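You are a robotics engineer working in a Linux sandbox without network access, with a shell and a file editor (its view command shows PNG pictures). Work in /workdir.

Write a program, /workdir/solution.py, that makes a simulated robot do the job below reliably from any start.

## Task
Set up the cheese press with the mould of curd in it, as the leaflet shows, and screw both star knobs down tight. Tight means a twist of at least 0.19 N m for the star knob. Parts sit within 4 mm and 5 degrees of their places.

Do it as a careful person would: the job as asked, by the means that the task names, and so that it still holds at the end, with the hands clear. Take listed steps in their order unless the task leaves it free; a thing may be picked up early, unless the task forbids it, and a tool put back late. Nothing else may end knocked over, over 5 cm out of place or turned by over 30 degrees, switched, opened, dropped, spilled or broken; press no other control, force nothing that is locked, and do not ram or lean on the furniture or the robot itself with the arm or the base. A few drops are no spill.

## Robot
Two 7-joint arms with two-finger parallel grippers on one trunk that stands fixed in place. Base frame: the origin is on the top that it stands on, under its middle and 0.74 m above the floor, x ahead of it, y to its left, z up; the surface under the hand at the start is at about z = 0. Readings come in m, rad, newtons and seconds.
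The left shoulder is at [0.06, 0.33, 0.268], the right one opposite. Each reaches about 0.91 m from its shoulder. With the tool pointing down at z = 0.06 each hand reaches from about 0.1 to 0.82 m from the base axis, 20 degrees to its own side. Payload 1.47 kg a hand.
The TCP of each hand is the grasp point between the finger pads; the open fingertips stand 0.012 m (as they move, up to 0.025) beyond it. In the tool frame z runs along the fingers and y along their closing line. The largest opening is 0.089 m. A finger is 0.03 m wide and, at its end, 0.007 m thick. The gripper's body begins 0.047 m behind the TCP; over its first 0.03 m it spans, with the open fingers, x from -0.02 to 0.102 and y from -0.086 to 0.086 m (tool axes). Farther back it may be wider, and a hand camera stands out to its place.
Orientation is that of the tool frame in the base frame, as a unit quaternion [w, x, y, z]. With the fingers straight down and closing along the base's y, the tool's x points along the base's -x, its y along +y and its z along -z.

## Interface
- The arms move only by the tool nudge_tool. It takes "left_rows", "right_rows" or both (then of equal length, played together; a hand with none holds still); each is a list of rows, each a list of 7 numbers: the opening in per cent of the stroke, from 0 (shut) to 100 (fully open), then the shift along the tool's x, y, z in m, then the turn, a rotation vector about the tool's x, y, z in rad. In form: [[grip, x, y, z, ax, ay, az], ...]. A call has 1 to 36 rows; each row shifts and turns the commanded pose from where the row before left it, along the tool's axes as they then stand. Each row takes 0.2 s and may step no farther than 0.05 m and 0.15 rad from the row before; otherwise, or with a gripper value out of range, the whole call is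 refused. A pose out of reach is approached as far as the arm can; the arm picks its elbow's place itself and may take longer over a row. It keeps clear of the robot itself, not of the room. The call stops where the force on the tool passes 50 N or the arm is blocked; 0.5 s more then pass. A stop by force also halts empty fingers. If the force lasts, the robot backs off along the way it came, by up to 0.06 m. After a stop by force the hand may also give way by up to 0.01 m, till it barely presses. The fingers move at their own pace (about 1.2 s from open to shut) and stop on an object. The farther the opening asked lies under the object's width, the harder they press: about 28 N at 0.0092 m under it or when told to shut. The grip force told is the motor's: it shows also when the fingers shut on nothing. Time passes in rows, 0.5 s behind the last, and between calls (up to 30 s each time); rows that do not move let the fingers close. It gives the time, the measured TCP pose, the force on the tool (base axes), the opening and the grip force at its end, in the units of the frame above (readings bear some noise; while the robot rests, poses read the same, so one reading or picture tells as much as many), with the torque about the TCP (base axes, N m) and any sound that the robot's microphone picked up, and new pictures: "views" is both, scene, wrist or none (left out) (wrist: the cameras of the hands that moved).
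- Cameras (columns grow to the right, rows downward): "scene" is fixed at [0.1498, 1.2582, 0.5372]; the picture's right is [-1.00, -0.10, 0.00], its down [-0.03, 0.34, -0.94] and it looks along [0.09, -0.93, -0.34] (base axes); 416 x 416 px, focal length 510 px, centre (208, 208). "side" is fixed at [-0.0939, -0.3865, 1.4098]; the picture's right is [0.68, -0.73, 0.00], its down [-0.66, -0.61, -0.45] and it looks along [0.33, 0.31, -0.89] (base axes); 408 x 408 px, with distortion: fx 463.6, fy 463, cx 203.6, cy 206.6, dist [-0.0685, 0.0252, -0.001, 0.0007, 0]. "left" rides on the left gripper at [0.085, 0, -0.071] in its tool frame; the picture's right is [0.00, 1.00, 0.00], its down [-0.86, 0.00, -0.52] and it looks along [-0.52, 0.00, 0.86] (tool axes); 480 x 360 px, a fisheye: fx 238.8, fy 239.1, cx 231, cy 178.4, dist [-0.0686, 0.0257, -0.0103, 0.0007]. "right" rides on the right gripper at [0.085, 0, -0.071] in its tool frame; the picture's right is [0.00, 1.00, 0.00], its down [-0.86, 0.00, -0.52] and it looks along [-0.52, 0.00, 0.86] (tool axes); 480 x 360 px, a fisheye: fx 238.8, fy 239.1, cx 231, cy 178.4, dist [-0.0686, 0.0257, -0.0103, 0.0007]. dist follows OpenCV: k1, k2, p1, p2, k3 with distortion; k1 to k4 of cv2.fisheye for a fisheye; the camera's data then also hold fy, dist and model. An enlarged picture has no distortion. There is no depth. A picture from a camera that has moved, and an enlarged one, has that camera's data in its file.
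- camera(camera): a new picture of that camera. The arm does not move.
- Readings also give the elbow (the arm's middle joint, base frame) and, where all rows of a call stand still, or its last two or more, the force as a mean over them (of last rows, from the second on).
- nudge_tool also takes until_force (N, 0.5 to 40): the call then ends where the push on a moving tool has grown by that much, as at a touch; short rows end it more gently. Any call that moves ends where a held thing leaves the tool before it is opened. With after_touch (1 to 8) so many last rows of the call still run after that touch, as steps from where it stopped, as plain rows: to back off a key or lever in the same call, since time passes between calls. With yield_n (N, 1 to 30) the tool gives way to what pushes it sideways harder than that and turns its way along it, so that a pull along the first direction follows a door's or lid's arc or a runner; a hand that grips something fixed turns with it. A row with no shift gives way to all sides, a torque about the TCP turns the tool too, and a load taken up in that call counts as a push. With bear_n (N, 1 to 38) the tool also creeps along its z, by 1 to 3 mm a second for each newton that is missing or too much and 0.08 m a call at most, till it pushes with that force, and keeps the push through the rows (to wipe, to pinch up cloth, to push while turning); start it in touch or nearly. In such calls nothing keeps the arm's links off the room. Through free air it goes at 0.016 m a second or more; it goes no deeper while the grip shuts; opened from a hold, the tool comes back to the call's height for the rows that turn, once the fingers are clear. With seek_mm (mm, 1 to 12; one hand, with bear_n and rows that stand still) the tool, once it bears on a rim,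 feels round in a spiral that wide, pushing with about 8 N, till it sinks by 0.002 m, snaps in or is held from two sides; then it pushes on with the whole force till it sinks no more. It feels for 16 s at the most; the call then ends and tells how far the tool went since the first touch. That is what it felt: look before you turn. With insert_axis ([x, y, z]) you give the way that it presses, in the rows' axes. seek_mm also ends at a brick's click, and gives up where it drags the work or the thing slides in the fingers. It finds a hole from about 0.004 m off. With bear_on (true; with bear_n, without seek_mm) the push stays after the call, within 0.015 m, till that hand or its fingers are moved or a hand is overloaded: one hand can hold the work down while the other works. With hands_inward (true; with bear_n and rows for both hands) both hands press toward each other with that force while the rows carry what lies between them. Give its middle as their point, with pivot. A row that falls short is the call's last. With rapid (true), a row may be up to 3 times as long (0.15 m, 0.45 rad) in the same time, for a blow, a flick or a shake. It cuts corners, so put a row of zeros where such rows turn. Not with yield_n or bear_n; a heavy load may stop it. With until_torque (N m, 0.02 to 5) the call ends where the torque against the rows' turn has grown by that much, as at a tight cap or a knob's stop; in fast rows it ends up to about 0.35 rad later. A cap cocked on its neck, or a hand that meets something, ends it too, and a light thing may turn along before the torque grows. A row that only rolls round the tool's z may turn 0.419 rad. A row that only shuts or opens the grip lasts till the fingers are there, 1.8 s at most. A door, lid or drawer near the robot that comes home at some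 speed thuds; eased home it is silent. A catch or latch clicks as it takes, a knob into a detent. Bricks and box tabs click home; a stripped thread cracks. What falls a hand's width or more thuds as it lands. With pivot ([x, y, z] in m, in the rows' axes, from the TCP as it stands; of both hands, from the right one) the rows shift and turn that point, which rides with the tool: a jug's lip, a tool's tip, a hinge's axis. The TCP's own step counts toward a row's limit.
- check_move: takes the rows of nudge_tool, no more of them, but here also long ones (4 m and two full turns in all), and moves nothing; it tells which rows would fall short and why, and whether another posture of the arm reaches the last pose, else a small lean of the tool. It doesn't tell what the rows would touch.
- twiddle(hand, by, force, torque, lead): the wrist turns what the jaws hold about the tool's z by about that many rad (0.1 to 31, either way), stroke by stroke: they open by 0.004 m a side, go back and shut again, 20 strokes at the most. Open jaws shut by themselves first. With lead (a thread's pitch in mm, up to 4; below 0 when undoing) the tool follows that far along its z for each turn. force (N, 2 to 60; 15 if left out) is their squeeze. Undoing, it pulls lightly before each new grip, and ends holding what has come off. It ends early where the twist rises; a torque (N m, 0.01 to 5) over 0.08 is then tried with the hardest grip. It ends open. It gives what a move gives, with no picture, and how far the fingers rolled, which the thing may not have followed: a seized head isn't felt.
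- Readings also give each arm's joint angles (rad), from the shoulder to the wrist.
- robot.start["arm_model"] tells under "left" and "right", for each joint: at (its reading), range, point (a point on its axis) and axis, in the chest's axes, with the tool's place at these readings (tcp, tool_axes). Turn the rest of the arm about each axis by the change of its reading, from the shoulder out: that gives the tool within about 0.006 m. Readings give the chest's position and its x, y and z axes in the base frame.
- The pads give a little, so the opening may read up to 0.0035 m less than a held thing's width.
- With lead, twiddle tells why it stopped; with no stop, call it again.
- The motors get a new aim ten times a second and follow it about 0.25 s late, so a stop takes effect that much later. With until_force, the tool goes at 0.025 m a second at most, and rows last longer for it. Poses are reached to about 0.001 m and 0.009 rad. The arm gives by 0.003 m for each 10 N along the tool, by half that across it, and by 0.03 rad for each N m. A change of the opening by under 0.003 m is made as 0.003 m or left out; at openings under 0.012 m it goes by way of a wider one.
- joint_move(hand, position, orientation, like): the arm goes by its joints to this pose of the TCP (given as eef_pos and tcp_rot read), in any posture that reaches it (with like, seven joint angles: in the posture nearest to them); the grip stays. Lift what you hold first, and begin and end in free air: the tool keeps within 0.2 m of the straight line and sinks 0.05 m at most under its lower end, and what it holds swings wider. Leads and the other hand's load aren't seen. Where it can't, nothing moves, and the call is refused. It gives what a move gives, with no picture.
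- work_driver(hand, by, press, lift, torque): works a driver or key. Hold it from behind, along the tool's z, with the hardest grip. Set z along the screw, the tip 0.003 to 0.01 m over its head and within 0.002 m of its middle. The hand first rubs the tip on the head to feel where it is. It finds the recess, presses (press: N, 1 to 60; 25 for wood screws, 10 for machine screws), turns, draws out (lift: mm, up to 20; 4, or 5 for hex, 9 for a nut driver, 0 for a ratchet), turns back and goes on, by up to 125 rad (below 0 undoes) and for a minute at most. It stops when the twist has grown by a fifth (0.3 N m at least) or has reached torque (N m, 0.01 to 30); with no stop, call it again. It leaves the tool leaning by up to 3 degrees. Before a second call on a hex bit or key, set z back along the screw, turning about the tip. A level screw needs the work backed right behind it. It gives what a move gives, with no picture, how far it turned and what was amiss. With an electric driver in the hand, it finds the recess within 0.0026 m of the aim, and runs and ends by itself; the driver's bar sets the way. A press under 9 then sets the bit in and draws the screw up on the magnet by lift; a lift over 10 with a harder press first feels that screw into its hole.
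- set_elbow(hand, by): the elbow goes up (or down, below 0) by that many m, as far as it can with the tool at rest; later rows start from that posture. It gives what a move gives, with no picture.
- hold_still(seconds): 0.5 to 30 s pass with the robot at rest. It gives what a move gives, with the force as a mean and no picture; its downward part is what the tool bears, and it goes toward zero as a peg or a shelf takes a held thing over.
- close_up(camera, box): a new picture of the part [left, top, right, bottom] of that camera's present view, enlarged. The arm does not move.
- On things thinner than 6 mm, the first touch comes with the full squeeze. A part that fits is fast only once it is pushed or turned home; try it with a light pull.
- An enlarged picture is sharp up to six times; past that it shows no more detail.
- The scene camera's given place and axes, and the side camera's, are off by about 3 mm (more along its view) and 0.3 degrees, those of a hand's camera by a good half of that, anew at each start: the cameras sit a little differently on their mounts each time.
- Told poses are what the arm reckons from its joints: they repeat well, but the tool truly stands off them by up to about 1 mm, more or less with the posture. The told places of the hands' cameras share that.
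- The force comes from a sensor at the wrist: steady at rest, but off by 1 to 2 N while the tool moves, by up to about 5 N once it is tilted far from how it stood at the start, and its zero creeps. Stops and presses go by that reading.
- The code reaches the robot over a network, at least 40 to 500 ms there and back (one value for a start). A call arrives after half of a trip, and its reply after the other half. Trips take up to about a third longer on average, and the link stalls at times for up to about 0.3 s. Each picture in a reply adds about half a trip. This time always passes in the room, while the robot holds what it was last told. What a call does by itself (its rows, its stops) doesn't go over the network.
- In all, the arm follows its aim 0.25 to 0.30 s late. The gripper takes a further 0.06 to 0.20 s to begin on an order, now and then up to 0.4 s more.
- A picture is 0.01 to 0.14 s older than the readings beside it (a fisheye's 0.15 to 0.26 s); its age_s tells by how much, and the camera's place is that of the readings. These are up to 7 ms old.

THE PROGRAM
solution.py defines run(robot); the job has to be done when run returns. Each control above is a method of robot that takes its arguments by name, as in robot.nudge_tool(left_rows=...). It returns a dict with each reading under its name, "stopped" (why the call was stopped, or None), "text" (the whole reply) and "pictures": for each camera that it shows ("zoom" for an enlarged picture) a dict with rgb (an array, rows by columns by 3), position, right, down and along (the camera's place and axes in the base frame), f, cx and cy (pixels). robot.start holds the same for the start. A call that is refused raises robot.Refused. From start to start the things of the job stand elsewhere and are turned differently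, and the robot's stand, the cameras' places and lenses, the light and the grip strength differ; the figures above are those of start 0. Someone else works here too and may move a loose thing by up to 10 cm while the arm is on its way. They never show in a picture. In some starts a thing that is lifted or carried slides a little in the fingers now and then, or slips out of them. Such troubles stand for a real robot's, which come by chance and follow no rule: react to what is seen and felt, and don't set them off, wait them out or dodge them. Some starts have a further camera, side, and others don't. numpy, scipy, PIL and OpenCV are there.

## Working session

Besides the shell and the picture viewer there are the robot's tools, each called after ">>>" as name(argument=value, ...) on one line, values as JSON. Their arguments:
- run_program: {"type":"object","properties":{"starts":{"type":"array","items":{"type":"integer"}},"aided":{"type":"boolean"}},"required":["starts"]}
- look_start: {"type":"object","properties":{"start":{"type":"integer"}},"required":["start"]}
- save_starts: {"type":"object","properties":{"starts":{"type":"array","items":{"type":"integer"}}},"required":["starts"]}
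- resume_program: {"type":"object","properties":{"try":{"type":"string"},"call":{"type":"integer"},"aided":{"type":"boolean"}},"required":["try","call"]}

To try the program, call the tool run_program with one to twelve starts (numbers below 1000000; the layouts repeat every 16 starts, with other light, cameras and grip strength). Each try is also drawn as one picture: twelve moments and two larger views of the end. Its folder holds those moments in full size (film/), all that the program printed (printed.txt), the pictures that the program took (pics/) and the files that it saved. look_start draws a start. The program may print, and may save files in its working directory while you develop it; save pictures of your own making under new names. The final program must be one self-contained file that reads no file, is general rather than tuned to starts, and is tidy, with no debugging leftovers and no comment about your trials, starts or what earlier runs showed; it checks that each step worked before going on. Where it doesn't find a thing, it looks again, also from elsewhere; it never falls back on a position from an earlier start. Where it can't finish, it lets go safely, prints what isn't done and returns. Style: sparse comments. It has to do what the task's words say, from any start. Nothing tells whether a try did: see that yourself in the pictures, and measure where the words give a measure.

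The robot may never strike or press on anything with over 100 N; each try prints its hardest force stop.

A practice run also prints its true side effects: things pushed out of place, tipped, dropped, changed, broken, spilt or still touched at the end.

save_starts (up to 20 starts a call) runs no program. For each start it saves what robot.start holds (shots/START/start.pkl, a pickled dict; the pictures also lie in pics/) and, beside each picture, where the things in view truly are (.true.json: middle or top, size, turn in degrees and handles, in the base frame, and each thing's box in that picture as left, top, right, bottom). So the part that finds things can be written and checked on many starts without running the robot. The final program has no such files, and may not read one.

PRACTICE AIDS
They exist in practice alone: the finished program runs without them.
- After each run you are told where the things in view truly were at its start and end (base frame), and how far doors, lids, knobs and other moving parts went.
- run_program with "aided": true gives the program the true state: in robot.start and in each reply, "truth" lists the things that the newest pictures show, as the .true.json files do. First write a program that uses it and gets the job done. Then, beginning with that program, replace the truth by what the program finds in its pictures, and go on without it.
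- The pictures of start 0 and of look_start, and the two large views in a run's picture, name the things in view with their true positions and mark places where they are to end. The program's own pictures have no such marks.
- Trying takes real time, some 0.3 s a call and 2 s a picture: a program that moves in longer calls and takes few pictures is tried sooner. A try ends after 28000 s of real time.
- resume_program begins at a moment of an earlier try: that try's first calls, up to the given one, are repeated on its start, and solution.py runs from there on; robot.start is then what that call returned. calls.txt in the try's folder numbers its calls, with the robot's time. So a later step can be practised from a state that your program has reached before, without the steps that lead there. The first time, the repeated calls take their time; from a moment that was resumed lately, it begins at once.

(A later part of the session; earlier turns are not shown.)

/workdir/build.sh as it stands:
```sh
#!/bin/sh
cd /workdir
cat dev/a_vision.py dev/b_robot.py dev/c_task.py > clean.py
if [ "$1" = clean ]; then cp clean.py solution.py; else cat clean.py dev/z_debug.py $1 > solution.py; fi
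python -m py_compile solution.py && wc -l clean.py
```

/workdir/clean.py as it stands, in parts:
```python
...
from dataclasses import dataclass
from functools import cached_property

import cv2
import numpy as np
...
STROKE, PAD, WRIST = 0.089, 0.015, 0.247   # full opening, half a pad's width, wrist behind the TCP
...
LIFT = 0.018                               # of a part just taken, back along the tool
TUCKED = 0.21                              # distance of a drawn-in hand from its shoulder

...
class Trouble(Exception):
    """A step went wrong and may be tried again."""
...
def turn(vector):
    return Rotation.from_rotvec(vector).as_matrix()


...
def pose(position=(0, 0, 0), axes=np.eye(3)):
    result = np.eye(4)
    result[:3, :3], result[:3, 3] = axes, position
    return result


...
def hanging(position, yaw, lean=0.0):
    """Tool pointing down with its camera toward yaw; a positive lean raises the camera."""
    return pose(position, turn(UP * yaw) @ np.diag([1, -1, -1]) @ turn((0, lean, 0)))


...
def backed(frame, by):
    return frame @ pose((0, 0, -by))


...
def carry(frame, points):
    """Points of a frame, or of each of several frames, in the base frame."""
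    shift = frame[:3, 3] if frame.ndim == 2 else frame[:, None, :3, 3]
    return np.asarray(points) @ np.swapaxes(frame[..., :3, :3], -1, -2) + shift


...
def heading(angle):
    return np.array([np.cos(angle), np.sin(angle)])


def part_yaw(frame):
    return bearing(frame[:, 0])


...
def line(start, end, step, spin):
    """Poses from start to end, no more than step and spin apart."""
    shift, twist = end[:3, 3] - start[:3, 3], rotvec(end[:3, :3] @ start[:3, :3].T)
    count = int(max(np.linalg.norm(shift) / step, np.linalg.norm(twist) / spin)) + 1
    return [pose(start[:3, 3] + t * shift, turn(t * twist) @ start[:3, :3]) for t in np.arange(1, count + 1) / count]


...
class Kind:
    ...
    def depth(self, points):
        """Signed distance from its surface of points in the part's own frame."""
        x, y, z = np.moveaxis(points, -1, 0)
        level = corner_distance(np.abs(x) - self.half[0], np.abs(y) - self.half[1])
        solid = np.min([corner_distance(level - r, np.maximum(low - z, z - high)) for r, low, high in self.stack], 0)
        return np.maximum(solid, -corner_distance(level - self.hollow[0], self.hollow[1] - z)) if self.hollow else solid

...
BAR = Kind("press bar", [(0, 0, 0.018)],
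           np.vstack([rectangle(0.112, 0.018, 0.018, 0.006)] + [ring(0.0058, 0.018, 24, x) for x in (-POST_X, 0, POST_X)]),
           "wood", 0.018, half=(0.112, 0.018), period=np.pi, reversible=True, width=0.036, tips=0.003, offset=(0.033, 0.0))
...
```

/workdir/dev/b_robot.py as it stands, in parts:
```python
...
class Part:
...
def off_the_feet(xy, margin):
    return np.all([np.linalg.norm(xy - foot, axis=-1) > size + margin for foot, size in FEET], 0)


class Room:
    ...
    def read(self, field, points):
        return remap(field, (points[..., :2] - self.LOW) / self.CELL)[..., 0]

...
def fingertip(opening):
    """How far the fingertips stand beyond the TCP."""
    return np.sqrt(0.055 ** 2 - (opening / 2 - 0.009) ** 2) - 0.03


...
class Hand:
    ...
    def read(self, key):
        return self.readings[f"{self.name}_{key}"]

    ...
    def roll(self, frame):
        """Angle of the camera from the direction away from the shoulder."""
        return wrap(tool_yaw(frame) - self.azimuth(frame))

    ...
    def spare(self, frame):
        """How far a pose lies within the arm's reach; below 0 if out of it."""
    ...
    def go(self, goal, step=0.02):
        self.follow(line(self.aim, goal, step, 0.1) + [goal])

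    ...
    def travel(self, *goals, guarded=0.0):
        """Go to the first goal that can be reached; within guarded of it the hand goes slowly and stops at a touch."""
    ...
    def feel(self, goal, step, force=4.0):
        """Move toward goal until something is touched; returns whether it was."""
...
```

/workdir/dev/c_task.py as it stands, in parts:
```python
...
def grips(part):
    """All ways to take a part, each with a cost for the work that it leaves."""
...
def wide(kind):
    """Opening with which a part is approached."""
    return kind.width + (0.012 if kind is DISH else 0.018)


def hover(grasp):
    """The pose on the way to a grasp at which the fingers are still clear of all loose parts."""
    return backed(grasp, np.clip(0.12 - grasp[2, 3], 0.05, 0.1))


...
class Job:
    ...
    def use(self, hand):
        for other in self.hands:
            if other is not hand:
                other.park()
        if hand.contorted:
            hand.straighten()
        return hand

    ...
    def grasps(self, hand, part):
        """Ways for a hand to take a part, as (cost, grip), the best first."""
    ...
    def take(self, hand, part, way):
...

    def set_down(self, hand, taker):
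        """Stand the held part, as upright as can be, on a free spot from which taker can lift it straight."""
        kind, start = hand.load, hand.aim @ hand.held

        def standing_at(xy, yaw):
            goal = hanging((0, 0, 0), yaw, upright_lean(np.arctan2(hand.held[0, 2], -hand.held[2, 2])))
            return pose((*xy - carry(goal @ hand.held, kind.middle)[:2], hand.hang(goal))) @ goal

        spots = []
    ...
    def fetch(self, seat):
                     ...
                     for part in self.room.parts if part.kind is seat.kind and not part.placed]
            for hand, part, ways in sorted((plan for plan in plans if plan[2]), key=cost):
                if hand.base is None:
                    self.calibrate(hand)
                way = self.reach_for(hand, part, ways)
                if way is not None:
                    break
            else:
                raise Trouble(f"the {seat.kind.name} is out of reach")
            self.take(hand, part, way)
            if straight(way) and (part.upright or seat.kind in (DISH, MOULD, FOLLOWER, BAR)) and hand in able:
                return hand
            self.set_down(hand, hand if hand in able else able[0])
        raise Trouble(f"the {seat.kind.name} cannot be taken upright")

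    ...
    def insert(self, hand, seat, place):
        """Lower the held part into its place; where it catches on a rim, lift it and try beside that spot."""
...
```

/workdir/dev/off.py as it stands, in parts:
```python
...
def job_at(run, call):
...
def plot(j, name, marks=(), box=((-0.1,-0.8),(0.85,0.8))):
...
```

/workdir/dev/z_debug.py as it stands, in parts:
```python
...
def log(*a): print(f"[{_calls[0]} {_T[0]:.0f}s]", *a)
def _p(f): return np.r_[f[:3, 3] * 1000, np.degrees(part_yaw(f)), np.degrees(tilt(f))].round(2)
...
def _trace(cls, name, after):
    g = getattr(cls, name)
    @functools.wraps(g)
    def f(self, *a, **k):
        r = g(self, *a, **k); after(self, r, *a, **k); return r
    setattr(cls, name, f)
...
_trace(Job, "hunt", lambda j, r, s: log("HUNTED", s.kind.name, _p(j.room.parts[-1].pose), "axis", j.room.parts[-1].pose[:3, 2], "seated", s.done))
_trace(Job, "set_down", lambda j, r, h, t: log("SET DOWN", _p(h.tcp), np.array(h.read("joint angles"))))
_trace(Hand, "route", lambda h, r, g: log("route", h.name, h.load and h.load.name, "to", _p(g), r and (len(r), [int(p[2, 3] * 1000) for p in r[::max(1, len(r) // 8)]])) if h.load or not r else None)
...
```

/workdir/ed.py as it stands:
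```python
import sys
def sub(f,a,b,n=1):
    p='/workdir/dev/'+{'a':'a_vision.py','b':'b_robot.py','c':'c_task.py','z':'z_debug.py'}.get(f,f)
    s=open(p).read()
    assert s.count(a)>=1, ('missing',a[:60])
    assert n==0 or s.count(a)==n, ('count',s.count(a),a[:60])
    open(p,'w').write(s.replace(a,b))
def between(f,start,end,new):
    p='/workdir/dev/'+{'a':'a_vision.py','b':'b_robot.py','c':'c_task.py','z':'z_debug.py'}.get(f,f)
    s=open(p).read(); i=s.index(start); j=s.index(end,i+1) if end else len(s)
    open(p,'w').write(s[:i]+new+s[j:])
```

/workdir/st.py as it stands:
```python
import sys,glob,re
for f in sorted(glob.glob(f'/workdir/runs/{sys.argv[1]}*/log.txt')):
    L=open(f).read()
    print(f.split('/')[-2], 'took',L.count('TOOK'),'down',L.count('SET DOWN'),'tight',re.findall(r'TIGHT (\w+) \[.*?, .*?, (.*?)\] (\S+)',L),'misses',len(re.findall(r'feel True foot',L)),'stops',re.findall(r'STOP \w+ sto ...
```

>>> run_program(starts=[127,130,116,117,118,119])

```text
start 127: the program ran to its end; ended at 319 s after 203 calls; force stops 0; side effects: none; picture: runs/038_start127/film.png
truly, at the start (base frame, m): press base middle [0.419, 0.149, 0.111], turned 132.0 degrees; whey dish middle [0.606, 0.282, 0.012], turned -163.0 degrees; curd mould middle [0.307, -0.037, 0.037], turned -163.0 degrees; follower disc middle [0.278, 0.429, 0.019], turned -177.0 degrees; pusher block middle [0.098, 0.204, 0.032], turned -170.0 degrees; press bar middle [0.298, 0.268, 0.009], turned -136.0 degrees; press spring middle [0.496, 0.52, 0.018], turned 126.0 degrees; thrust washer middle [0.104, -0.051, 0.005], turned -20.0 degrees; press spring middle [0.412, 0.391, 0.018], turned -159.0 degrees; thrust washer middle [0.281, -0.194, 0.005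], turned -8.0 degrees; star knob middle [0.194, 0.089, 0.014], turned -178.0 degrees; star knob middle [0.151, -0.108, 0.014], turned 140.0 degrees
truly, at the end (base frame, m): press base middle [0.419, 0.149, 0.111], turned 132.0 degrees; whey dish middle [0.419, 0.149, 0.042], turned 131.0 degrees; curd mould middle [0.419, 0.149, 0.071], turned -151.0 degrees; follower disc middle [0.42, 0.149, 0.103], turned 153.0 degrees; pusher block middle [0.419, 0.149, 0.129], turned -98.0 degrees; press bar middle [0.31, 0.262, 0.009], turned -144.0 degrees; press spring middle [0.496, 0.52, 0.018], turned 126.0 degrees; thrust washer middle [0.104, -0.051, 0.005], turned -20.0 degrees; press spring middle [0.412, 0.391, 0.018], turned -159.0 degrees; thrust washer middle [0.281, -0.194, 0.005], turned -8.0 degrees; star knob middle [0.194, 0.089, 0.014], turned -178.0 degrees; star knob middle [0.151, -0.108, 0.014], turned 140.0 degrees
Mishap: the left hand stopped: stopped in row 5 (left hand): the held thing left the tool; the commanded pose is now the measured 
[189 301s] HUNTED press bar [ 309.52  262.07    0.   -144.46    0.  ] axis [0. 0. 1.] seated False
Mishap: the press bar is out of reach
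Mishap: the press bar is out of reach
Mishap: the press bar is out of reach
Mishap: the press bar is out of reach
Mishap: the press bar is out of reach
Mishap: the press bar is out of reach
Mishap: the press bar is out of reach
Not done: press bar, press spring, press spring, thrust washer, thrust washer, star knob, star knob

start 130: the program ran to its end; ended at 1025 s after 506 calls; force stops 0; side effects: none; picture: runs/038_start130/film.png
truly, at the start (base frame, m): press base middle [0.417, -0.052, 0.111], turned 73.0 degrees; whey dish middle [0.32, 0.231, 0.012], turned -112.0 degrees; curd mould middle [0.5, -0.297, 0.037], turned 37.0 degrees; follower disc middle [0.29, 0.466, 0.019], turned 102.0 degrees; pusher block middle [0.286, -0.426, 0.032], turned 86.0 degrees; press bar middle [0.215, -0.051, 0.009], turned -86.0 degrees; press spring middle [0.423, 0.359, 0.018], turned -121.0 degrees; thrust washer middle [0.106, -0.254, 0.005], turned -69.0 degrees; press spring middle [0.208, 0.26, 0.018], turned 177.0 degrees; thrust washer middle [0.197, -0.358, 0.005], turned 25.0 degrees; star knob middle [0.114, 0.013, 0.014], turned 58.0 degrees; star knob middle [0.343, -0.266, 0.014], turned 160.0 degrees; leaflet middle [0.619, 0.333, 0.133], turned -84.0 degrees
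truly, at the end (base frame, m): press base middle [0.417, -0.052, 0.111], turned 73.0 degrees; whey dish middle [0.418, -0.052, 0.042], turned 137.0 degrees; curd mould middle [0.418, -0.051, 0.071], turned 110.0 degrees; follower disc middle [0.418, -0.052, 0.103], turned 25.0 degrees; pusher block middle [0.417, -0.052, 0.129], turned 144.0 degrees; press bar middle [0.418, -0.052, 0.159], turned -107.0 degrees; press spring middle [0.392, -0.136, 0.186], turned -137.0 degrees; thrust washer middle [0.443, 0.032, 0.208], turned 154.0 degrees; press spring middle [0.443, 0.033, 0.186], turned 126.0 degrees; thrust washer middle [0.392, -0.135, 0.208], turned 79.0 degrees; star knob middle [0.443, 0.033, 0.228], turned -153.0 degrees; star knob middle [0.392, -0.136, 0.228], turned -153.0 degrees
Mishap: the whey dish is not properly in the fingers
[90 138s] HUNTED whey dish [ 375.46  218.82    0.   -179.23    0.  ] axis [0. 0. 1.] seated False
The press is set up and both knobs are tight.

start 116: the program ran to its end; ended at 930 s after 492 calls; force stops 0; side effects: none; picture: runs/038_start116/film.png
truly, at the start (base frame, m): press base middle [0.368, -0.1, 0.111], turned -90.0 degrees; whey dish middle [0.419, 0.187, 0.012], turned -109.0 degrees; curd mould middle [0.399, -0.529, 0.037], turned 42.0 degrees; follower disc middle [0.151, 0.038, 0.019], turned 37.0 degrees; pusher block middle [0.26, -0.483, 0.032], turned -5.0 degrees; press bar middle [0.158, -0.141, 0.009], turned 39.0 degrees; press spring middle [0.344, 0.324, 0.018], turned -1.0 degrees; thrust washer middle [0.201, -0.35, 0.005], turned 135.0 degrees; press spring middle [0.187, 0.174, 0.018], turned 72.0 degrees; thrust washer middle [0.538, -0.275, 0.005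], turned 88.0 degrees; star knob middle [0.312, -0.348, 0.014], turned -80.0 degrees; star knob middle [0.379, -0.338, 0.014], turned -144.0 degrees; leaflet middle [0.628, 0.222, 0.133], turned -85.0 degrees
truly, at the end (base frame, m): press base middle [0.368, -0.1, 0.111], turned -90.0 degrees; whey dish middle [0.368, -0.101, 0.042], turned -151.0 degrees; curd mould middle [0.369, -0.1, 0.071], turned 160.0 degrees; follower disc middle [0.368, -0.1, 0.103], turned -9.0 degrees; pusher block middle [0.368, -0.101, 0.129], turned 55.0 degrees; press bar middle [0.369, -0.1, 0.159], turned 90.0 degrees; press spring middle [0.368, -0.189, 0.186], turned -50.0 degrees; thrust washer middle [0.368, -0.013, 0.208], turned 90.0 degrees; press spring middle [0.368, -0.012, 0.186], turned 52.0 degrees; thrust washer middle [0.368, -0.188, 0.208], turned 148.0 degrees; star knob middle [0.368, -0.188, 0.228], turned 44.0 degrees; star knob middle [0.369, -0.012, 0.228], turned 42.0 degrees
The press is set up and both knobs are tight.

start 117: the program ran to its end; ended at 1078 s after 560 calls; force stops 0; side effects: none; picture: runs/038_start117/film.png
truly, at the start (base frame, m): press base middle [0.357, 0.042, 0.111], turned -84.0 degrees; whey dish middle [0.379, 0.269, 0.012], turned -105.0 degrees; curd mould middle [0.459, -0.241, 0.037], turned -113.0 degrees; follower disc middle [0.292, 0.441, 0.019], turned 164.0 degrees; pusher block middle [0.262, -0.367, 0.032], turned 51.0 degrees; press bar middle [0.207, 0.04, 0.009], turned -91.0 degrees; press spring middle [0.167, 0.19, 0.018], turned 93.0 degrees; thrust washer middle [0.142, -0.054, 0.005], turned -11.0 degrees; press spring middle [0.083, 0.178, 0.018], turned -125.0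 degrees; thrust washer middle [0.342, -0.147, 0.005], turned 31.0 degrees; star knob middle [0.351, -0.366, 0.014], turned -48.0 degrees; star knob middle [0.524, -0.015, 0.014], turned 75.0 degrees; leaflet middle [0.635, 0.303, 0.133], turned -88.0 degrees
truly, at the end (base frame, m): press base middle [0.358, 0.043, 0.111], turned -85.0 degrees; whey dish middle [0.358, 0.043, 0.042], turned 155.0 degrees; curd mould middle [0.359, 0.043, 0.071], turned -33.0 degrees; follower disc middle [0.359, 0.043, 0.103], turned 71.0 degrees; pusher block middle [0.359, 0.043, 0.129], turned 125.0 degrees; press bar middle [0.359, 0.043, 0.159], turned 95.0 degrees; press spring middle [0.351, 0.131, 0.186], turned 92.0 degrees; thrust washer middle [0.367, -0.044, 0.208], turned -19.0 degrees; press spring middle [0.367, -0.044, 0.186], turned 17.0 degrees; thrust washer middle [0.351, 0.13, 0.208], turned -143.0 degrees; star knob middle [0.367, -0.044, 0.228], turned 36.0 degrees; star knob middle [0.35, 0.131, 0.228], turned 48.0 degrees
Mishap: the left hand stopped: stopped in row 9 (left hand): the held thing left the tool; the commanded pose is now the measured 
[158 257s] HUNTED follower disc [320.33 361.88   0.    36.39   0.  ] axis [0. 0. 1.] seated False
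Mishap: the left hand stopped: stopped in row 5 (left hand): the held thing left the tool; the commanded pose is now the measured 
[329 595s] HUNTED press spring [183.86 171.88  10.94 -24.46  89.94] axis [ 0.9103 -0.414   0.0011] seated False
The press is set up and both knobs are tight.

start 118: the program ran to its end; ended at 991 s after 596 calls; force stops 0; side effects: none; picture: runs/038_start118/film.png
truly, at the start (base frame, m): press base middle [0.38, -0.142, 0.111], turned -166.0 degrees; whey dish middle [0.338, 0.123, 0.012], turned -19.0 degrees; curd mould middle [0.343, -0.448, 0.037], turned -143.0 degrees; follower disc middle [0.118, 0.202, 0.019], turned 56.0 degrees; pusher block middle [0.217, -0.457, 0.032], turned -138.0 degrees; press bar middle [0.176, -0.115, 0.009], turned -95.0 degrees; press spring middle [0.22, 0.324, 0.018], turned 14.0 degrees; thrust washer middle [-0.011, -0.256, 0.005], turned -108.0 degrees; press spring middle [0.189, 0.078, 0.018], turned 5.0 degrees; thrust washer middle [0.244, -0.316, 0.005], turned 90.0 degrees; star knob middle [0.097, -0.209, 0.014], turned -115.0 degrees; star knob middle [0.102, -0.134, 0.014], turned -148.0 degrees; leaflet middle [0.551, 0.206, 0.133], turned -91.0 degrees
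truly, at the end (base frame, m): press base middle [0.38, -0.142, 0.111], turned -166.0 degrees; whey dish middle [0.381, -0.142, 0.042], turned -108.0 degrees; curd mould middle [0.381, -0.142, 0.071], turned -99.0 degrees; follower disc middle [0.381, -0.143, 0.103], turned 55.0 degrees; pusher block middle [0.381, -0.143, 0.129], turned -35.0 degrees; press bar middle [0.38, -0.142, 0.159], turned -166.0 degrees; press spring middle [0.466, -0.121, 0.186], turned 51.0 degrees; thrust washer middle [0.467, -0.121, 0.208], turned -80.0 degrees; press spring middle [0.295, -0.164, 0.186], turned -39.0 degrees; thrust washer middle [0.295, -0.163, 0.208], turned 125.0 degrees; star knob middle [0.466, -0.121, 0.228], turned -33.0 degrees; star knob middle [0.295, -0.163, 0.228], turned 148.0 degrees
Mishap: the right hand stopped: stopped in row 8 (right hand): the held thing left the tool; the commanded pose is now the measure
[102 128s] HUNTED whey dish [347.09  68.     0.   135.34   0.  ] axis [0. 0. 1.] seated False
The press is set up and both knobs are tight.

start 119: the program ran to its end; ended at 862 s after 482 calls; force stops 0; side effects: none; picture: runs/038_start119/film.png
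truly, at the start (base frame, m): press base middle [0.361, -0.065, 0.111], turned -101.0 degrees; whey dish middle [0.406, 0.284, 0.012], turned -156.0 degrees; curd mould middle [0.585, -0.28, 0.037], turned 56.0 degrees; follower disc middle [0.254, 0.16, 0.019], turned -84.0 degrees; pusher block middle [0.374, -0.398, 0.032], turned -74.0 degrees; press bar middle [0.136, -0.024, 0.009], turned -80.0 degrees; press spring middle [0.451, 0.131, 0.018], turned -24.0 degrees; thrust washer middle [0.286, -0.251, 0.005], turned -27.0 degrees; press spring middle [0.235, 0.302, 0.018], turned 24.0 degrees; thrust washer middle [0.445, -0.328, 0.005], turned 21.0 degrees; star knob middle [0.517, -0.16, 0.014], turned 24.0 degrees; star knob middle [0.105, -0.191, 0.014], turned 125.0 degrees; leaflet middle [0.622, 0.218, 0.133], turned -90.0 degrees
truly, at the end (base frame, m): press base middle [0.361, -0.065, 0.111], turned -101.0 degrees; whey dish middle [0.361, -0.065, 0.042], turned 80.0 degrees; curd mould middle [0.361, -0.066, 0.071], turned 144.0 degrees; follower disc middle [0.362, -0.065, 0.103], turned -95.0 degrees; pusher block middle [0.362, -0.064, 0.129], turned -25.0 degrees; press bar middle [0.362, -0.064, 0.159], turned -101.0 degrees; press spring middle [0.345, -0.151, 0.186], turned -154.0 degrees; thrust washer middle [0.377, 0.021, 0.208], turned -113.0 degrees; press spring middle [0.378, 0.022, 0.186], turned -32.0 degrees; thrust washer middle [0.345, -0.152, 0.208], turned 70.0 degrees; star knob middle [0.345, -0.151, 0.228], turned 91.0 degrees; star knob middle [0.378, 0.022, 0.228], turned -132.0 degrees
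Mishap: the curd mould has moved
[130 176s] HUNTED curd mould [ 529.24 -345.88    0.   -142.97    0.  ] axis [0. 0. 1.] seated False
The press is set up and both knobs are tight.
```

```bash
cd /workdir && python st.py 038; grep -n "FITTED pusher" runs/038_start127/log.txt; tail -n 60 runs/038_start127/log.txt | cut -c1-260; ls runs/038_start127 | head -100 | tr '\n' ' '; cat dev/off.py
```

```text
038_start116 took 14 down 3 tight [('True', '0.32', '0.01'), ('True', '0.32', '0.02')] misses 11 stops []
038_start117 took 16 down 3 tight [('True', '0.28', '-0.02'), ('True', '0.32', '0.0')] misses 9 stops []
038_start118 took 19 down 7 tight [('True', '0.31', '0.01'), ('True', '0.33', '0.01')] misses 12 stops []
038_start119 took 13 down 2 tight [('True', '0.34', '0.01'), ('True', '0.31', '0.01')] misses 7 stops []
038_start127 took 6 down 1 tight [] misses 3 stops []
038_start130 took 14 down 3 tight [('True', '0.3', '0.0'), ('True', '0.3', '0.0')] misses 8 stops []
127:[165 270s] === FITTED pusher block [418.43 149.    98.    72.18   0.  ] rel base [ 0.  0. 98.]
[140 222s] match 55 pusher block 0.05 [208.24   4.68  18.95   7.86   7.24] d [-4.13  0.03  3.57]
[140 222s] match 56 pusher block 0.05 [210.56  -0.6   14.7    7.76   0.81] d [ 0.5  -0.09  0.04]
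[140 222s] held True [ 6.2269 -0.0594 33.1988] axis [-0.4927  0.001  -0.8702] err [ 0.1 -0.2 -0. ] rot [ 0.  0. -6.] F [ 0.1  0.3 -1. ] w 0.0496 gf 22.0
[143 226s] settle err [-0.1  0.2  0.1] rot [-1. -2. -1.] F [ 0.1  0.1 -0.8] w 0.0496 gf 21.6
[144 229s] feel True foot [210.27  -0.03   0.52   8.02   0.2 ] err [ 0.2 -0.1 -0.1] rot [-1. -2. -2.] F [0.1 0.2 0.2] w 0.0496 gf 22.1
[145 231s] fingers 0.058 err [ 0.2 -0.1 -0.1] rot [-1. -2. -2.] F [ 0.   0.4 -0.3] w 0.058 gf 0.1
[146 233s] SET DOWN [225.5  -37.1   84.7  -67.02  29.41] [ 0.508  0.489  0.717  1.951 -0.286  1.353  0.216]
[150 236s] match 57 pusher block 0.99 [210.1    0.51   0.     8.02   0.  ] d [0.1  0.51 0.  ]
[151 238s] settle err [ 0. -0. -0.] rot [2. 0. 2.] F [0.1 0.4 0.3] w 0.068 gf 0.1
[152 241s] feel False foot [210.2    0.    34.8  -66.74   0.16] err [ 0.1 -0.5 -0.8] rot [3. 1. 4.] F [-0.1  0.2  0.5] w 0.068 gf 0.1
[153 243s] fingers 0.038 err [-0.  -0.4 -0.8] rot [ 1.  2. -6.] F [0.1 0.  0.4] w 0.0496 gf 21.7
[154 246s] TOOK left pusher block lean 0 held [-0.3183 -0.     34.8004] q [ 0.311 -0.003  0.833  2.635  0.003  0.51  -0.035]
[155 246s] route left pusher block to [418.81 149.02 176.8   -3.15   0.11] (19, [66, 79, 79, 79, 89, 116, 150, 173, 176, 176])
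[158 255s] match 58 pusher block 0.90 [418.75 149.02 141.85  71.85   0.37] d [ 0.09 -0.1  -0.35]
[158 255s] match 59 pusher block 0.89 [418.79 149.02 141.87  71.85   0.37] d [ 0.13 -0.1  -0.37]
[158 255s] match 60 pusher block 0.46 [420.52 148.83 137.14  71.91   4.91] d [ 1.87 -0.01 -0.64]
[158 255s] match 61 pusher block 0.38 [422.79 148.57 134.    72.05   9.41] d [ 4.14  0.12 -2.52]
[158 255s] match 62 pusher block 0.23 [419.92 148.8  128.22  71.87   2.3 ] d [ 1.26  0.06 -1.72]
[158 255s] match 63 pusher block 0.29 [415.53 149.08 120.38  71.9    5.03] d [-3.13  0.03  1.13]
[158 255s] match 64 pusher block 0.26 [418.03 148.88 117.37  71.85   1.25] d [-0.63  0.09 -0.87]
[158 255s] held True [-0.2327 -0.0954 34.4552] axis [ 0.0014  0.0011 -1.    ] err [ 0.2  0.1 -0.3] rot [-5.  4. -5.] F [-0.1  0.1 -0.6] w 0.0496 gf 21.5
[161 259s] settle err [ 0.1 -0.2 -0. ] rot [ 1. -0. -2.] F [ 0.   0.2 -0.5] w 0.0496 gf 22.2
[162 266s] feel True foot [419.14 148.51  98.04  72.13   0.08] err [ 0.7 -0.5  0. ] rot [ 1. -1. -1.] F [0.2 0.1 0.6] w 0.0496 gf 22.4
[163 268s] fingers 0.058 err [ 0.7 -0.5 -0.1] rot [ 1. -1. -1.] F [ 0.  -0.1  0.3] w 0.058 gf 0.1
[165 270s] match 65 pusher block 0.82 [419.36 148.58  98.    72.18   0.  ] d [ 0.93 -0.43  0.  ]
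[165 270s] === FITTED pusher block [418.43 149.    98.    72.18   0.  ] rel base [ 0.  0. 98.]
[169 274s] match 66 press bar 1.00 [298.04 268.62   0.    43.59   0.  ] d [-1.2   6.04  0.  ]
[170 276s] settle err [ 0.  -0.1 -0. ] rot [ 1.  1. -0.] F [0.  0.3 0.2] w 0.054 gf 0.0
[171 278s] feel False foot [324.8 294.   28.3  43.5  10.1] err [-0.2 -0.3 -0.2] rot [-0.  2. -2.] F [0.1 0.2 0.4] w 0.054 gf 0.1
[172 280s] fingers 0.024 err [-0.2 -0.3 -0.1] rot [ 2.  1. -2.] F [0.3 0.5 0.4] w 0.0361 gf 21.5
[173 282s] TOOK left press bar lean -10 held [-31.4189  -0.      34.3476] q [-0.248 -0.201  0.325  2.838  0.333  0.642  0.545]
[174 282s] route left press bar to [593.37 358.53  68.44  50.72   9.95] (22, [59, 73, 80, 80, 80, 80, 80, 73, 73, 73, 73])
[176 284s] STOP nudge_tool stopped in row 5 (left hand): the held thing left the tool; the commanded pose is now the measured one
[176 284s] TROUBLE the left hand stopped: stopped in row 5 (left hand): the held thing left the tool; the commanded pose is now the measured one
Mishap: the left hand stopped: stopped in row 5 (left hand): the held thing left the tool; the commanded pose is now the measured one
[178 286s] fingers 0.044 err [-0.2 -0.1 -0.4] rot [-5.  3. -5.] F [-0.3  0.3  0.2] w 0.044 gf 0.1
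[183 292s] breed 67 press bar 1 [0.72 0.71 0.52 0.51] [1.0] [ 306.84  265.81   -3.78 -144.53   11.03] axis [ 0.16 -0.11  0.98] 1.6s
[184 292s] breed 68 press bar 1 [0.75 0.75 0.69 0.53] [1.0] [ 309.85  263.34    3.2  -144.77    4.12] axis [ 0.02 -0.07  1.  ] 0.8s
[185 292s] breed 69 press bar 1 [0.51 0.51 0.48 0.41] [0.73] [372.5  296.59 112.85 107.31  84.25] axis [ 0.63 -0.77 -0.1 ] 0.8s
[186 292s] breed 70 press bar 1 [0.53 0.52 0.45 0.44] [0.97] [476.17 195.58 133.49 -77.75  84.32] axis [ 0.71  0.7  -0.1 ] 0.7s
[189 301s] breed 71 press bar 2 [0.7  0.68 0.66 0.49] [1.0, 0.93] [ 309.4   262.26    0.22 -144.36    1.23] axis [ 0.02 -0.01  1.  ] 1.4s
[189 301s] breed 72 press bar 2 [0.68] [1.0, 0.93] [ 309.52  262.07    0.   -144.46    0.  ] axis [-0. -0.  1.] 0.6s
[189 301s] HUNTED press bar [ 309.52  262.07    0.   -144.46    0.  ] axis [0. 0. 1.] seated False
[189 301s] TROUBLE the press bar is out of reach
Mishap: the press bar is out of reach
[191 305s] TROUBLE the press bar is out of reach
Mishap: the press bar is out of reach
[193 307s] TROUBLE the press bar is out of reach
Mishap: the press bar is out of reach
[195 308s] TROUBLE the press bar is out of reach
Mishap: the press bar is out of reach
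[197 310s] TROUBLE the press bar is out of reach
Mishap: the press bar is out of reach
[199 312s] TROUBLE the press bar is out of reach
Mishap: the press bar is out of reach
[201 313s] TROUBLE the press bar is out of reach
Mishap: the press bar is out of reach
[201 313s] TROUBLE too many mishaps
Not done: press bar, press spring, press spring, thrust washer, thrust washer, star knob, star knob
[203 319s] end
breeds.pkl calls.txt film film.png log.txt matches.pkl ov_001.jpg ov_002.jpg ov_003.jpg ov_004.jpg ov_005.jpg ov_006.jpg ov_007.jpg ov_008.jpg ov_009.jpg ov_010.jpg ov_011.jpg ov_012.jpg ov_013.jpg ov_014.jpg ov_015.jpg ov_016.jpg ov_017.jpg ov_018.jpg ov_019.jpg ov_020.jpg ov_021.jpg ov_022.jpg ov_023.jpg ov_024.jpg ov_025.jpg ov_026.jpg ov_027.jpg ov_028.jpg ov_029.jpg ov_030.jpg ov_031.jpg ov_032.jpg ov_033.jpg ov_034.jpg ov_035.jpg ov_036.jpg ov_037.jpg ov_038.jpg ov_039.jpg ov_040.jpg ov_041.jpg ov_042.jpg ov_043.jpg ov_044.jpg ov_045.jpg ov_046.jpg ov_047.jpg ov_048.jpg ov_049.jpg ov_050.jpg ov_051.jpg ov_052.jpg ov_053.jpg ov_054.jpg ov_055.jpg ov_056.jpg ov_057.jpg ov_058.jpg ov_059.jpg ov_060.jpg ov_061.jpg ov_062.jpg ov_063.jpg ov_064.jpg ov_065.jpg ov_066.jpg ov_067.jpg ov_068.jpg ov_069.jpg ov_070.jpg ov_071.jpg ov_072.jpg pics printed.txt room.png solution.py state_108.pkl state_118.pkl state_128.pkl state_154.pkl state_165.pkl state_180.pkl state_189.pkl state_191.pkl state_193.pkl state_195.pkl state_197.pkl state_199.pkl state_201.pkl state_45.pkl state_75.pkl state_85.pkl state_97.pkl exec(open('/workdir/dev/geo.py').read())
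class Fake:
    class Refused(Exception): pass
    def __init__(s, start): s.start = pickle.load(open(f'/workdir/shots/{start % 48}/start.pkl','rb'))
def job_at(run, call):
    st = pickle.load(open(f'/workdir/runs/{run}/state_{call}.pkl','rb'))
    j = Job(Fake(int(run.split('start')[1])))
    j.room.bare = np.unpackbits(st["bare"])[:j.room.bare.size].reshape(j.room.bare.shape) > 0
    P = j.room.parts = [Part(KINDS[n], p, pl) for n, p, pl in st["parts"]]
    j.base, *j.posts = [P[i] for i in st["posts"]]; j.last_seen = st["last_seen"]
    j.room.note(j.hands[0].view(j.hands[0].lens))
    for h, d in zip(j.hands, st["hands"]): h.__dict__.update(d); h.load = d["load"] and KINDS[d["load"]]; h.reaches = lambda p: True
    return j
def plot(j, name, marks=(), box=((-0.1,-0.8),(0.85,0.8))):
    pts = grid(*box, 0.002); r = j.room
    img = np.full(pts.shape, 235, np.uint8)
    img[r.read(r.to_wall, pts) < 0] = (120,120,120); img[r.read(r.to_leaflet, pts) < 0] = (200,200,120)
    for p in r.parts: img[p.distance(pts) < 0] = (60,110,180)
    for f, s in FEET: img[np.linalg.norm(pts[...,:2]-f,axis=2) < s] = 0
    for xy, c in marks: img[np.linalg.norm(pts[...,:2]-xy[:2],axis=2) < 0.005] = c
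    cv2.imwrite(name, img.transpose(1,0,2)[::-1,::-1])
```

View /workdir/runs/038_start127/film.png

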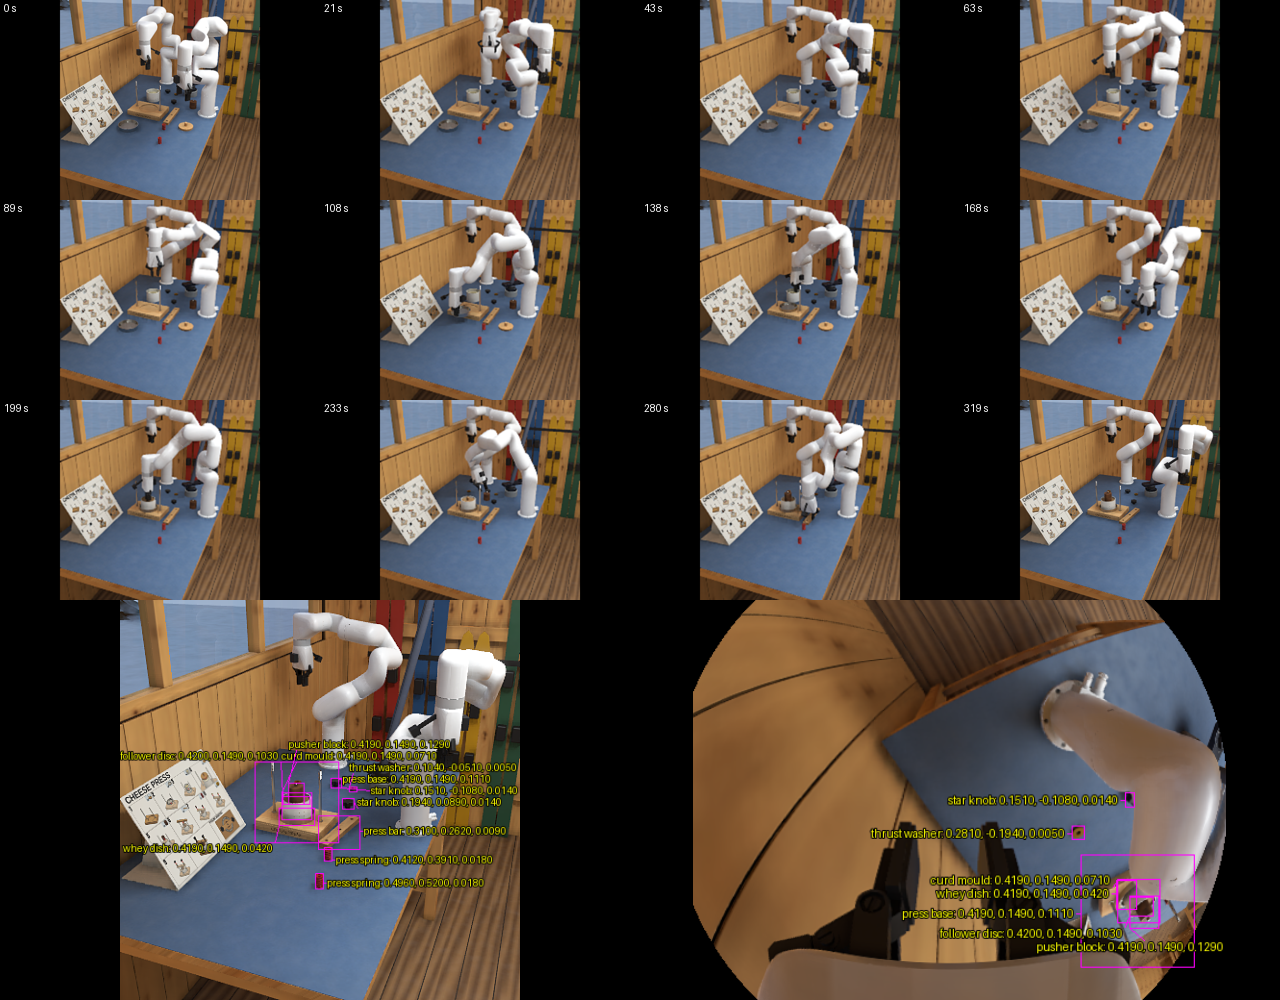

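```bash
cd /workdir && cat dev/geo.py; cat > /tmp/a.py <<'E'
exec(open('/workdir/dev/off.py').read())
j=job_at('038_start127',189)
plot(j,'/tmp/p.png',box=((0,-0.2),(0.7,0.6)))
part=[p for p in j.room.parts if p.kind is BAR][0]
for hand in j.hands:
  for work, way in grips(part):
    grasp = part.pose @ way
    strain = hand.strain(grasp, hover(grasp))
    balls = hand.balls([backed(grasp, d) for d in (0, 0.02, 0.04, 0.07, 0.12)], wide(part.kind) + 0.004).reshape(-1,4)
    g={p.kind.name+str(i):round(float((p.kind.depth(carry(np.linalg.inv(p.pose), balls[:, :3]))-balls[:,3]).min())*1000,1) for i,p in enumerate(j.room.parts) if p is not part}
    print(hand.name, round(work,1), grasp[:3,3].round(3), round(np.degrees(hand.roll(grasp))), round(strain,1), round(hand.spare(grasp),3), {k:v for k,v in g.items() if v<10})
E
python /tmp/a.py
```

```text
import sys, glob, json, pickle, re
src=open('/workdir/clean.py').read()
exec(src)
from PIL import Image
np.set_printoptions(precision=3,suppress=True,linewidth=200)
KINDS={k.name:k for k in [*STOCK,POST]}
def load(f):
    d=json.load(open(f[:-4]+'.json')); d={k:(np.array(v) if isinstance(v,list) else v) for k,v in d.items()}
    d['rgb']=np.array(Image.open(f).convert('RGB')); return d
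def matches(run):
    M=pickle.load(open(f'{run}/matches.pkl','rb'))
    Z=dict(zip([int(l.split()[0]) for l in open(f'{run}/calls.txt') if 'close_up' in l],sorted(glob.glob(f'{run}/pics/*zoom.png'),key=lambda f:int(f.split('/')[-1].split('_')[0]))))
    C=sorted({m['call'] for m in M}); Zc=sorted(Z)
    P={c:np.array(json.load(open(f[:-4]+'.json'))['position']) for c,f in Z.items()}
    out={}; i=-1; last=None
    for m in M:
        if m['call']!=last:
            k=next((k for k in range(i+1,len(Zc)) if np.linalg.norm(P[Zc[k]]-m['told'][:3,3])<4e-3),None)
            if k is None: continue
            i=k
        last=m['call']; m['file']=Z[Zc[i]]; out[m['n']]=m
    return out
def view_of(m,mount=None):
    return View(load(m['file']),m['told'],np.linalg.inv(m['told'])@m['frame'] if mount is None else mount)
def fit_edges(views,make,x0,windows=(8,5,4,3,3)):
    x=np.array(x0,float)
    for w in windows:
        obs=[]
        for v in views:
            e=make(x); px=v.pixels(e[:,:3]); n=v.normals(e[:,:3],e[:,3:]); o,wt=v.edge_offsets(px,n,w); obs.append((px+o[:,None]*n,n,wt))
        def res(x):
            e=make(x); return np.concatenate([((v.pixels(e[:,:3])-t)*n).sum(1)*np.sqrt(wt) for v,(t,n,wt) in zip(views,obs)])
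        r=least_squares(res,x,loss='cauchy',f_scale=w/5,x_scale=1e-3,diff_step=None); x=r.x
    return x,np.median(abs(r.fun))
def put(e,f): return np.c_[carry(f,e[:,:3]),e[:,3:]@f[:3,:3].T]
left 0.0 [0.283 0.243 0.027] -123 1.1 0.042 {'press base5': -5.0}
left 11.4 [0.279 0.24  0.028] -122 3.0 0.009 {'press base5': -4.6}
left 12.8 [0.281 0.241 0.03 ] -123 104.1 -0.008 {'press base5': -4.7}
left 14.2 [0.279 0.24  0.031] -122 104.4 -0.013 {'press base5': -4.4}
left 15.3 [0.277 0.239 0.03 ] -122 103.9 -0.006 {'press base5': -3.9}
left 0.0 [0.336 0.281 0.027] 46 0 0.105 {'press base5': -12.3, 'post7': 0.1}
left 11.4 [0.34  0.284 0.028] 45 0 0.158 {'press base5': -12.8}
left 12.8 [0.338 0.283 0.03 ] 45 0 0.209 {'press base5': -12.5}
left 14.2 [0.34  0.284 0.031] 45 0 0.267 {'press base5': -12.7}
left 15.3 [0.342 0.285 0.03 ] 45 0 0.291 {'press spring4': 9.1, 'press base5': -12.9}
right 0.0 [0.283 0.243 0.027] 147 2.5 0.019 {'press base5': -5.0}
right 11.4 [0.279 0.24  0.028] 147 104.1 -0.003 {'press base5': -4.6}
right 12.8 [0.281 0.241 0.03 ] 147 104.8 -0.015 {'press base5': -4.7}
right 14.2 [0.279 0.24  0.031] 147 104.8 -0.02 {'press base5': -4.4}
right 15.3 [0.277 0.239 0.03 ] 146 104.7 -0.018 {'press base5': -3.9}
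right 0.0 [0.336 0.281 0.027] -30 1.7 0.04 {'press base5': -12.3, 'post7': 0.1}
right 11.4 [0.34  0.284 0.028] -30 105.1 -0.002 {'press base5': -12.8, 'post7': 5.6}
right 12.8 [0.338 0.283 0.03 ] -30 108.1 -0.04 {'press base5': -12.5}
right 14.2 [0.34  0.284 0.031] -30 111.2 -0.081 {'press base5': -12.7, 'post7': 9.2}
right 15.3 [0.342 0.285 0.03 ] -30 113.7 -0.114 {'press spring4': 9.1, 'press base5': -12.9}
```

View /tmp/p.png

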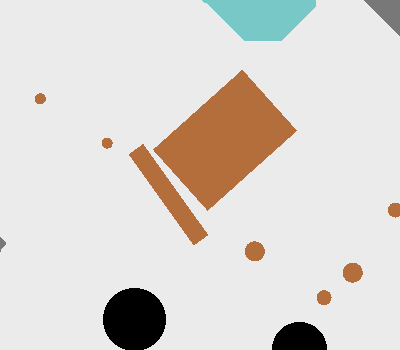

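```bash
cd /workdir && python - <<'E'
from ed import *
sub('c','''    def set_down(self, hand, taker):''','''    def pushes(self, part):
        """Ways to push a part over the table with the fingers' sides, as (cost, hand, first pose, shift)."""
        middle, rims = carry(part.pose, part.kind.middle), carry(part.pose, part.kind.rims[:, :3])
        for angle in part_yaw(part.pose) + np.arange(0, 2 * np.pi - 0.01, np.pi / (2 if part.kind is BAR else 6)):
            along = np.r_[heading(angle), 0]
            behind = middle - along * (((middle - rims) @ along).max() + PAD + 0.008)
            for hand, yaw, length in product(self.hands, (angle, angle + np.pi), (0.06, 0.11)):
                start = hanging((*behind[:2], rims[:, 2].min() + fingertip(NARROW) + 0.003), yaw)
                poses = [hover(start), start, *line(start, pose(length * along) @ start, 0.02, 1)]
                swept = np.insert(rims + np.linspace(0.01, length, 6)[:, None, None] * along, 3, -0.002, axis=2)
                crowding = self.room.crowding(hand.balls(poses, NARROW)) + self.room.crowding(swept)
                if crowding + hand.strain(*poses) < 50 and off_the_feet(swept[..., :2], 0).all():
                    yield crowding + hand.strain(*poses) + 50 * length, hand, start, pose(length * along)

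    def shove(self, part):
        """Push a part that the fingers cannot get round to where they can."""
        self.room.parts.remove(part)
        self.last_seen = part.pose[:3, 3]
        for _, hand, start, shift in sorted(self.pushes(part), key=lambda push: push[0]):
            if any(self.grasps(taker, Part(part.kind, shift @ part.pose)) for taker in self.hands):
                self.use(hand).opening = NARROW
                hand.travel(hover(start))
                if hand.feel(start, 0.004):
                    raise Trouble(f"the fingers meet something beside the {part.kind.name}")
                hand.feel(shift @ start, 0.004, 8.0)
                hand.go(hover(hand.aim), 0.008)
                self.last_seen = (shift @ part.pose)[:3, 3]
                return
        raise Trouble(f"the {part.kind.name} is out of reach")

    def set_down(self, hand, taker):''')
sub('c','''            else:
                raise Trouble(f"the {seat.kind.name} is out of reach")
            self.take(hand, part, way)''','''            else:
                self.shove(plans[0][1])
                continue
            self.take(hand, part, way)''')
sub('a','from functools import cached_property\n','from functools import cached_property\nfrom itertools import product\n')
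sub('a','''TUCKED = 0.21 ''','''NARROW = 0.012                             # opening of fingers that push
TUCKED = 0.21 ''')
sub('z','_trace(Job, "set_down"','_trace(Job, "shove", lambda j, r, p: log("SHOVED", p.kind.name, _p(p.pose), j.last_seen))\n_trace(Job, "set_down"')
E
./build.sh; cat > /tmp/a.py <<'E'
exec(open('/workdir/dev/off.py').read())
import time
j=job_at('038_start127',189)
part=[p for p in j.room.parts if p.kind is BAR][0]
j.room.parts.remove(part)
t=time.time()
P=sorted(j.pushes(part),key=lambda p:p[0]); print(time.time()-t)
for c,h,s,sh in P: print(round(c,1),h.name,s[:3,3],round(np.degrees(h.roll(s))),sh[:3,3],[len(j.grasps(t,Part(BAR,sh@part.pose))) for t in j.hands])
E
python /tmp/a.py; cat mkres.py; grep -n "^189\|^188\|^190" runs/038_start127/calls.txt | cut -c1-100
```

```text
1645 clean.py
0.0886073112487793
17.1 left [0.419 0.341 0.028] -146 [-0.09  -0.064  0.   ] [3, 0]
17.1 left [0.419 0.341 0.028] 34 [-0.09  -0.064  0.   ] [3, 0]
import sys,base64,zlib,subprocess
run,call=sys.argv[1:3]
b=base64.b64encode(zlib.compress(open(f'/workdir/runs/{run}/state_{call}.pkl','rb').read())).decode()
open('/workdir/dev/_res.py','w').write(f"import base64, zlib\n_STATE = pickle.loads(zlib.decompress(base64.b64decode('{b}')))\n"+''.join(open(f).read() for f in sys.argv[3:]))
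subprocess.run(['/workdir/build.sh','dev/_res.py'])
188:188 300.6 s nudge_tool
189:189 300.7 s close_up
190:190 304.0 s nudge_tool
```

```bash
cd /workdir && cat >> /tmp/a.py <<'E'
self=j
middle, rims = carry(part.pose, part.kind.middle), carry(part.pose, part.kind.rims[:, :3])
for angle in part_yaw(part.pose) + np.arange(0, 2 * np.pi - 0.01, np.pi / 2):
    along = np.r_[heading(angle), 0]
    behind = middle - along * (((middle - rims) @ along).max() + PAD + 0.008)
    for hand, yaw, length in product(self.hands, (angle, angle + np.pi), (0.06, 0.11)):
        start = hanging((*behind[:2], rims[:, 2].min() + fingertip(NARROW) + 0.003), yaw)
        poses = [hover(start), start, *line(start, pose(length * along) @ start, 0.02, 1)]
        swept = np.insert(rims + np.linspace(0.01, length, 6)[:, None, None] * along, 3, -0.002, axis=2)
        print(along, hand.name, length, round(self.room.crowding(hand.balls(poses, NARROW)),1), round(self.room.crowding(swept),1), round(hand.strain(*poses),1), off_the_feet(swept[..., :2], 0).all())
E
python /tmp/a.py
```

```text
0.08425211906433105
17.1 left [0.419 0.341 0.028] -146 [-0.09  -0.064  0.   ] [3, 0]
17.1 left [0.419 0.341 0.028] 34 [-0.09  -0.064  0.   ] [3, 0]
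[-0.814 -0.581  0.   ] left 0.06 58.3 1.5 0 True
[-0.814 -0.581  0.   ] left 0.11 10.1 1.5 0 True
[-0.814 -0.581  0.   ] left 0.06 58.3 1.5 0 True
[-0.814 -0.581  0.   ] left 0.11 10.1 1.5 0 True
[-0.814 -0.581  0.   ] right 0.06 60.2 1.5 107.0 True
[-0.814 -0.581  0.   ] right 0.11 10.1 1.5 107.0 True
[-0.814 -0.581  0.   ] right 0.06 60.2 1.5 107.0 True
[-0.814 -0.581  0.   ] right 0.11 10.1 1.5 107.0 True
[ 0.581 -0.814  0.   ] left 0.06 192.0 118.4 2.0 True
[ 0.581 -0.814  0.   ] left 0.11 336.9 119.7 2.0 True
[ 0.581 -0.814  0.   ] left 0.06 65.4 118.4 2.0 True
[ 0.581 -0.814  0.   ] left 0.11 208.2 119.7 2.0 True
[ 0.581 -0.814  0.   ] right 0.06 192.0 118.4 3.1 True
[ 0.581 -0.814  0.   ] right 0.11 336.9 119.7 3.1 True
[ 0.581 -0.814  0.   ] right 0.06 65.4 118.4 3.1 True
[ 0.581 -0.814  0.   ] right 0.11 208.2 119.7 3.1 True
[0.814 0.581 0.   ] left 0.06 1.2 2.7 104.4 True
[0.814 0.581 0.   ] left 0.11 2.4 2.8 104.4 True
[0.814 0.581 0.   ] left 0.06 1.2 2.7 104.4 True
[0.814 0.581 0.   ] left 0.11 2.5 2.8 104.4 True
[0.814 0.581 0.   ] right 0.06 1.2 2.7 104.7 True
[0.814 0.581 0.   ] right 0.11 2.4 2.8 104.7 True
[0.814 0.581 0.   ] right 0.06 1.2 2.7 104.7 True
[0.814 0.581 0.   ] right 0.11 2.5 2.8 104.7 True
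[-0.581  0.814  0.   ] left 0.06 135.6 0.1 0.6 True
[-0.581  0.814  0.   ] left 0.11 135.6 0.1 103.7 True
[-0.581  0.814  0.   ] left 0.06 317.9 0.1 0.6 True
[-0.581  0.814  0.   ] left 0.11 317.9 0.1 103.7 True
[-0.581  0.814  0.   ] right 0.06 135.6 0.1 2.1 True
[-0.581  0.814  0.   ] right 0.11 135.6 0.1 104.2 True
[-0.581  0.814  0.   ] right 0.06 317.9 0.1 2.1 True
[-0.581  0.814  0.   ] right 0.11 317.9 0.1 104.2 True
```

```bash
cd /workdir && python - <<'E'
from ed import *
between('c','            for hand, yaw, length in product(self.hands','    def shove(self','''            for hand, yaw, cant, length in product(self.hands, (angle, angle + np.pi), (0, -0.25, 0.25), (0.06, 0.11)):
                tips = hanging((*behind[:2], rims[:, 2].min() + 0.003 + 0.013 * abs(cant)), yaw)
                start = backed(tips @ pose(axes=turn((cant, 0, 0))), fingertip(NARROW))
                poses = [hover(start), start, *line(start, pose(length * along) @ start, 0.01, 1)]
                swept = np.insert(rims + np.linspace(0.01, length, 6)[:, None, None] * along, 3, -0.002, axis=2)
                cost = self.room.crowding(hand.balls(poses, NARROW)) + self.room.crowding(swept) + hand.strain(*poses)
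                if cost < 50 and off_the_feet(swept[..., :2], 0).all():
                    yield cost + 50 * length + 4 * abs(cant), hand, start, pose(length * along)

''')
E
./build.sh; sed -i '/^self=j/,$d' /tmp/a.py; python /tmp/a.py; python mkres.py 038_start127 189
```

```text
1646 clean.py
0.26901698112487793
10.8 left [0.203 0.179 0.03 ] -98 [0.049 0.035 0.   ] [0, 0]
11.3 left [0.203 0.179 0.03 ] 82 [0.049 0.035 0.   ] [0, 0]
1646 clean.py
```

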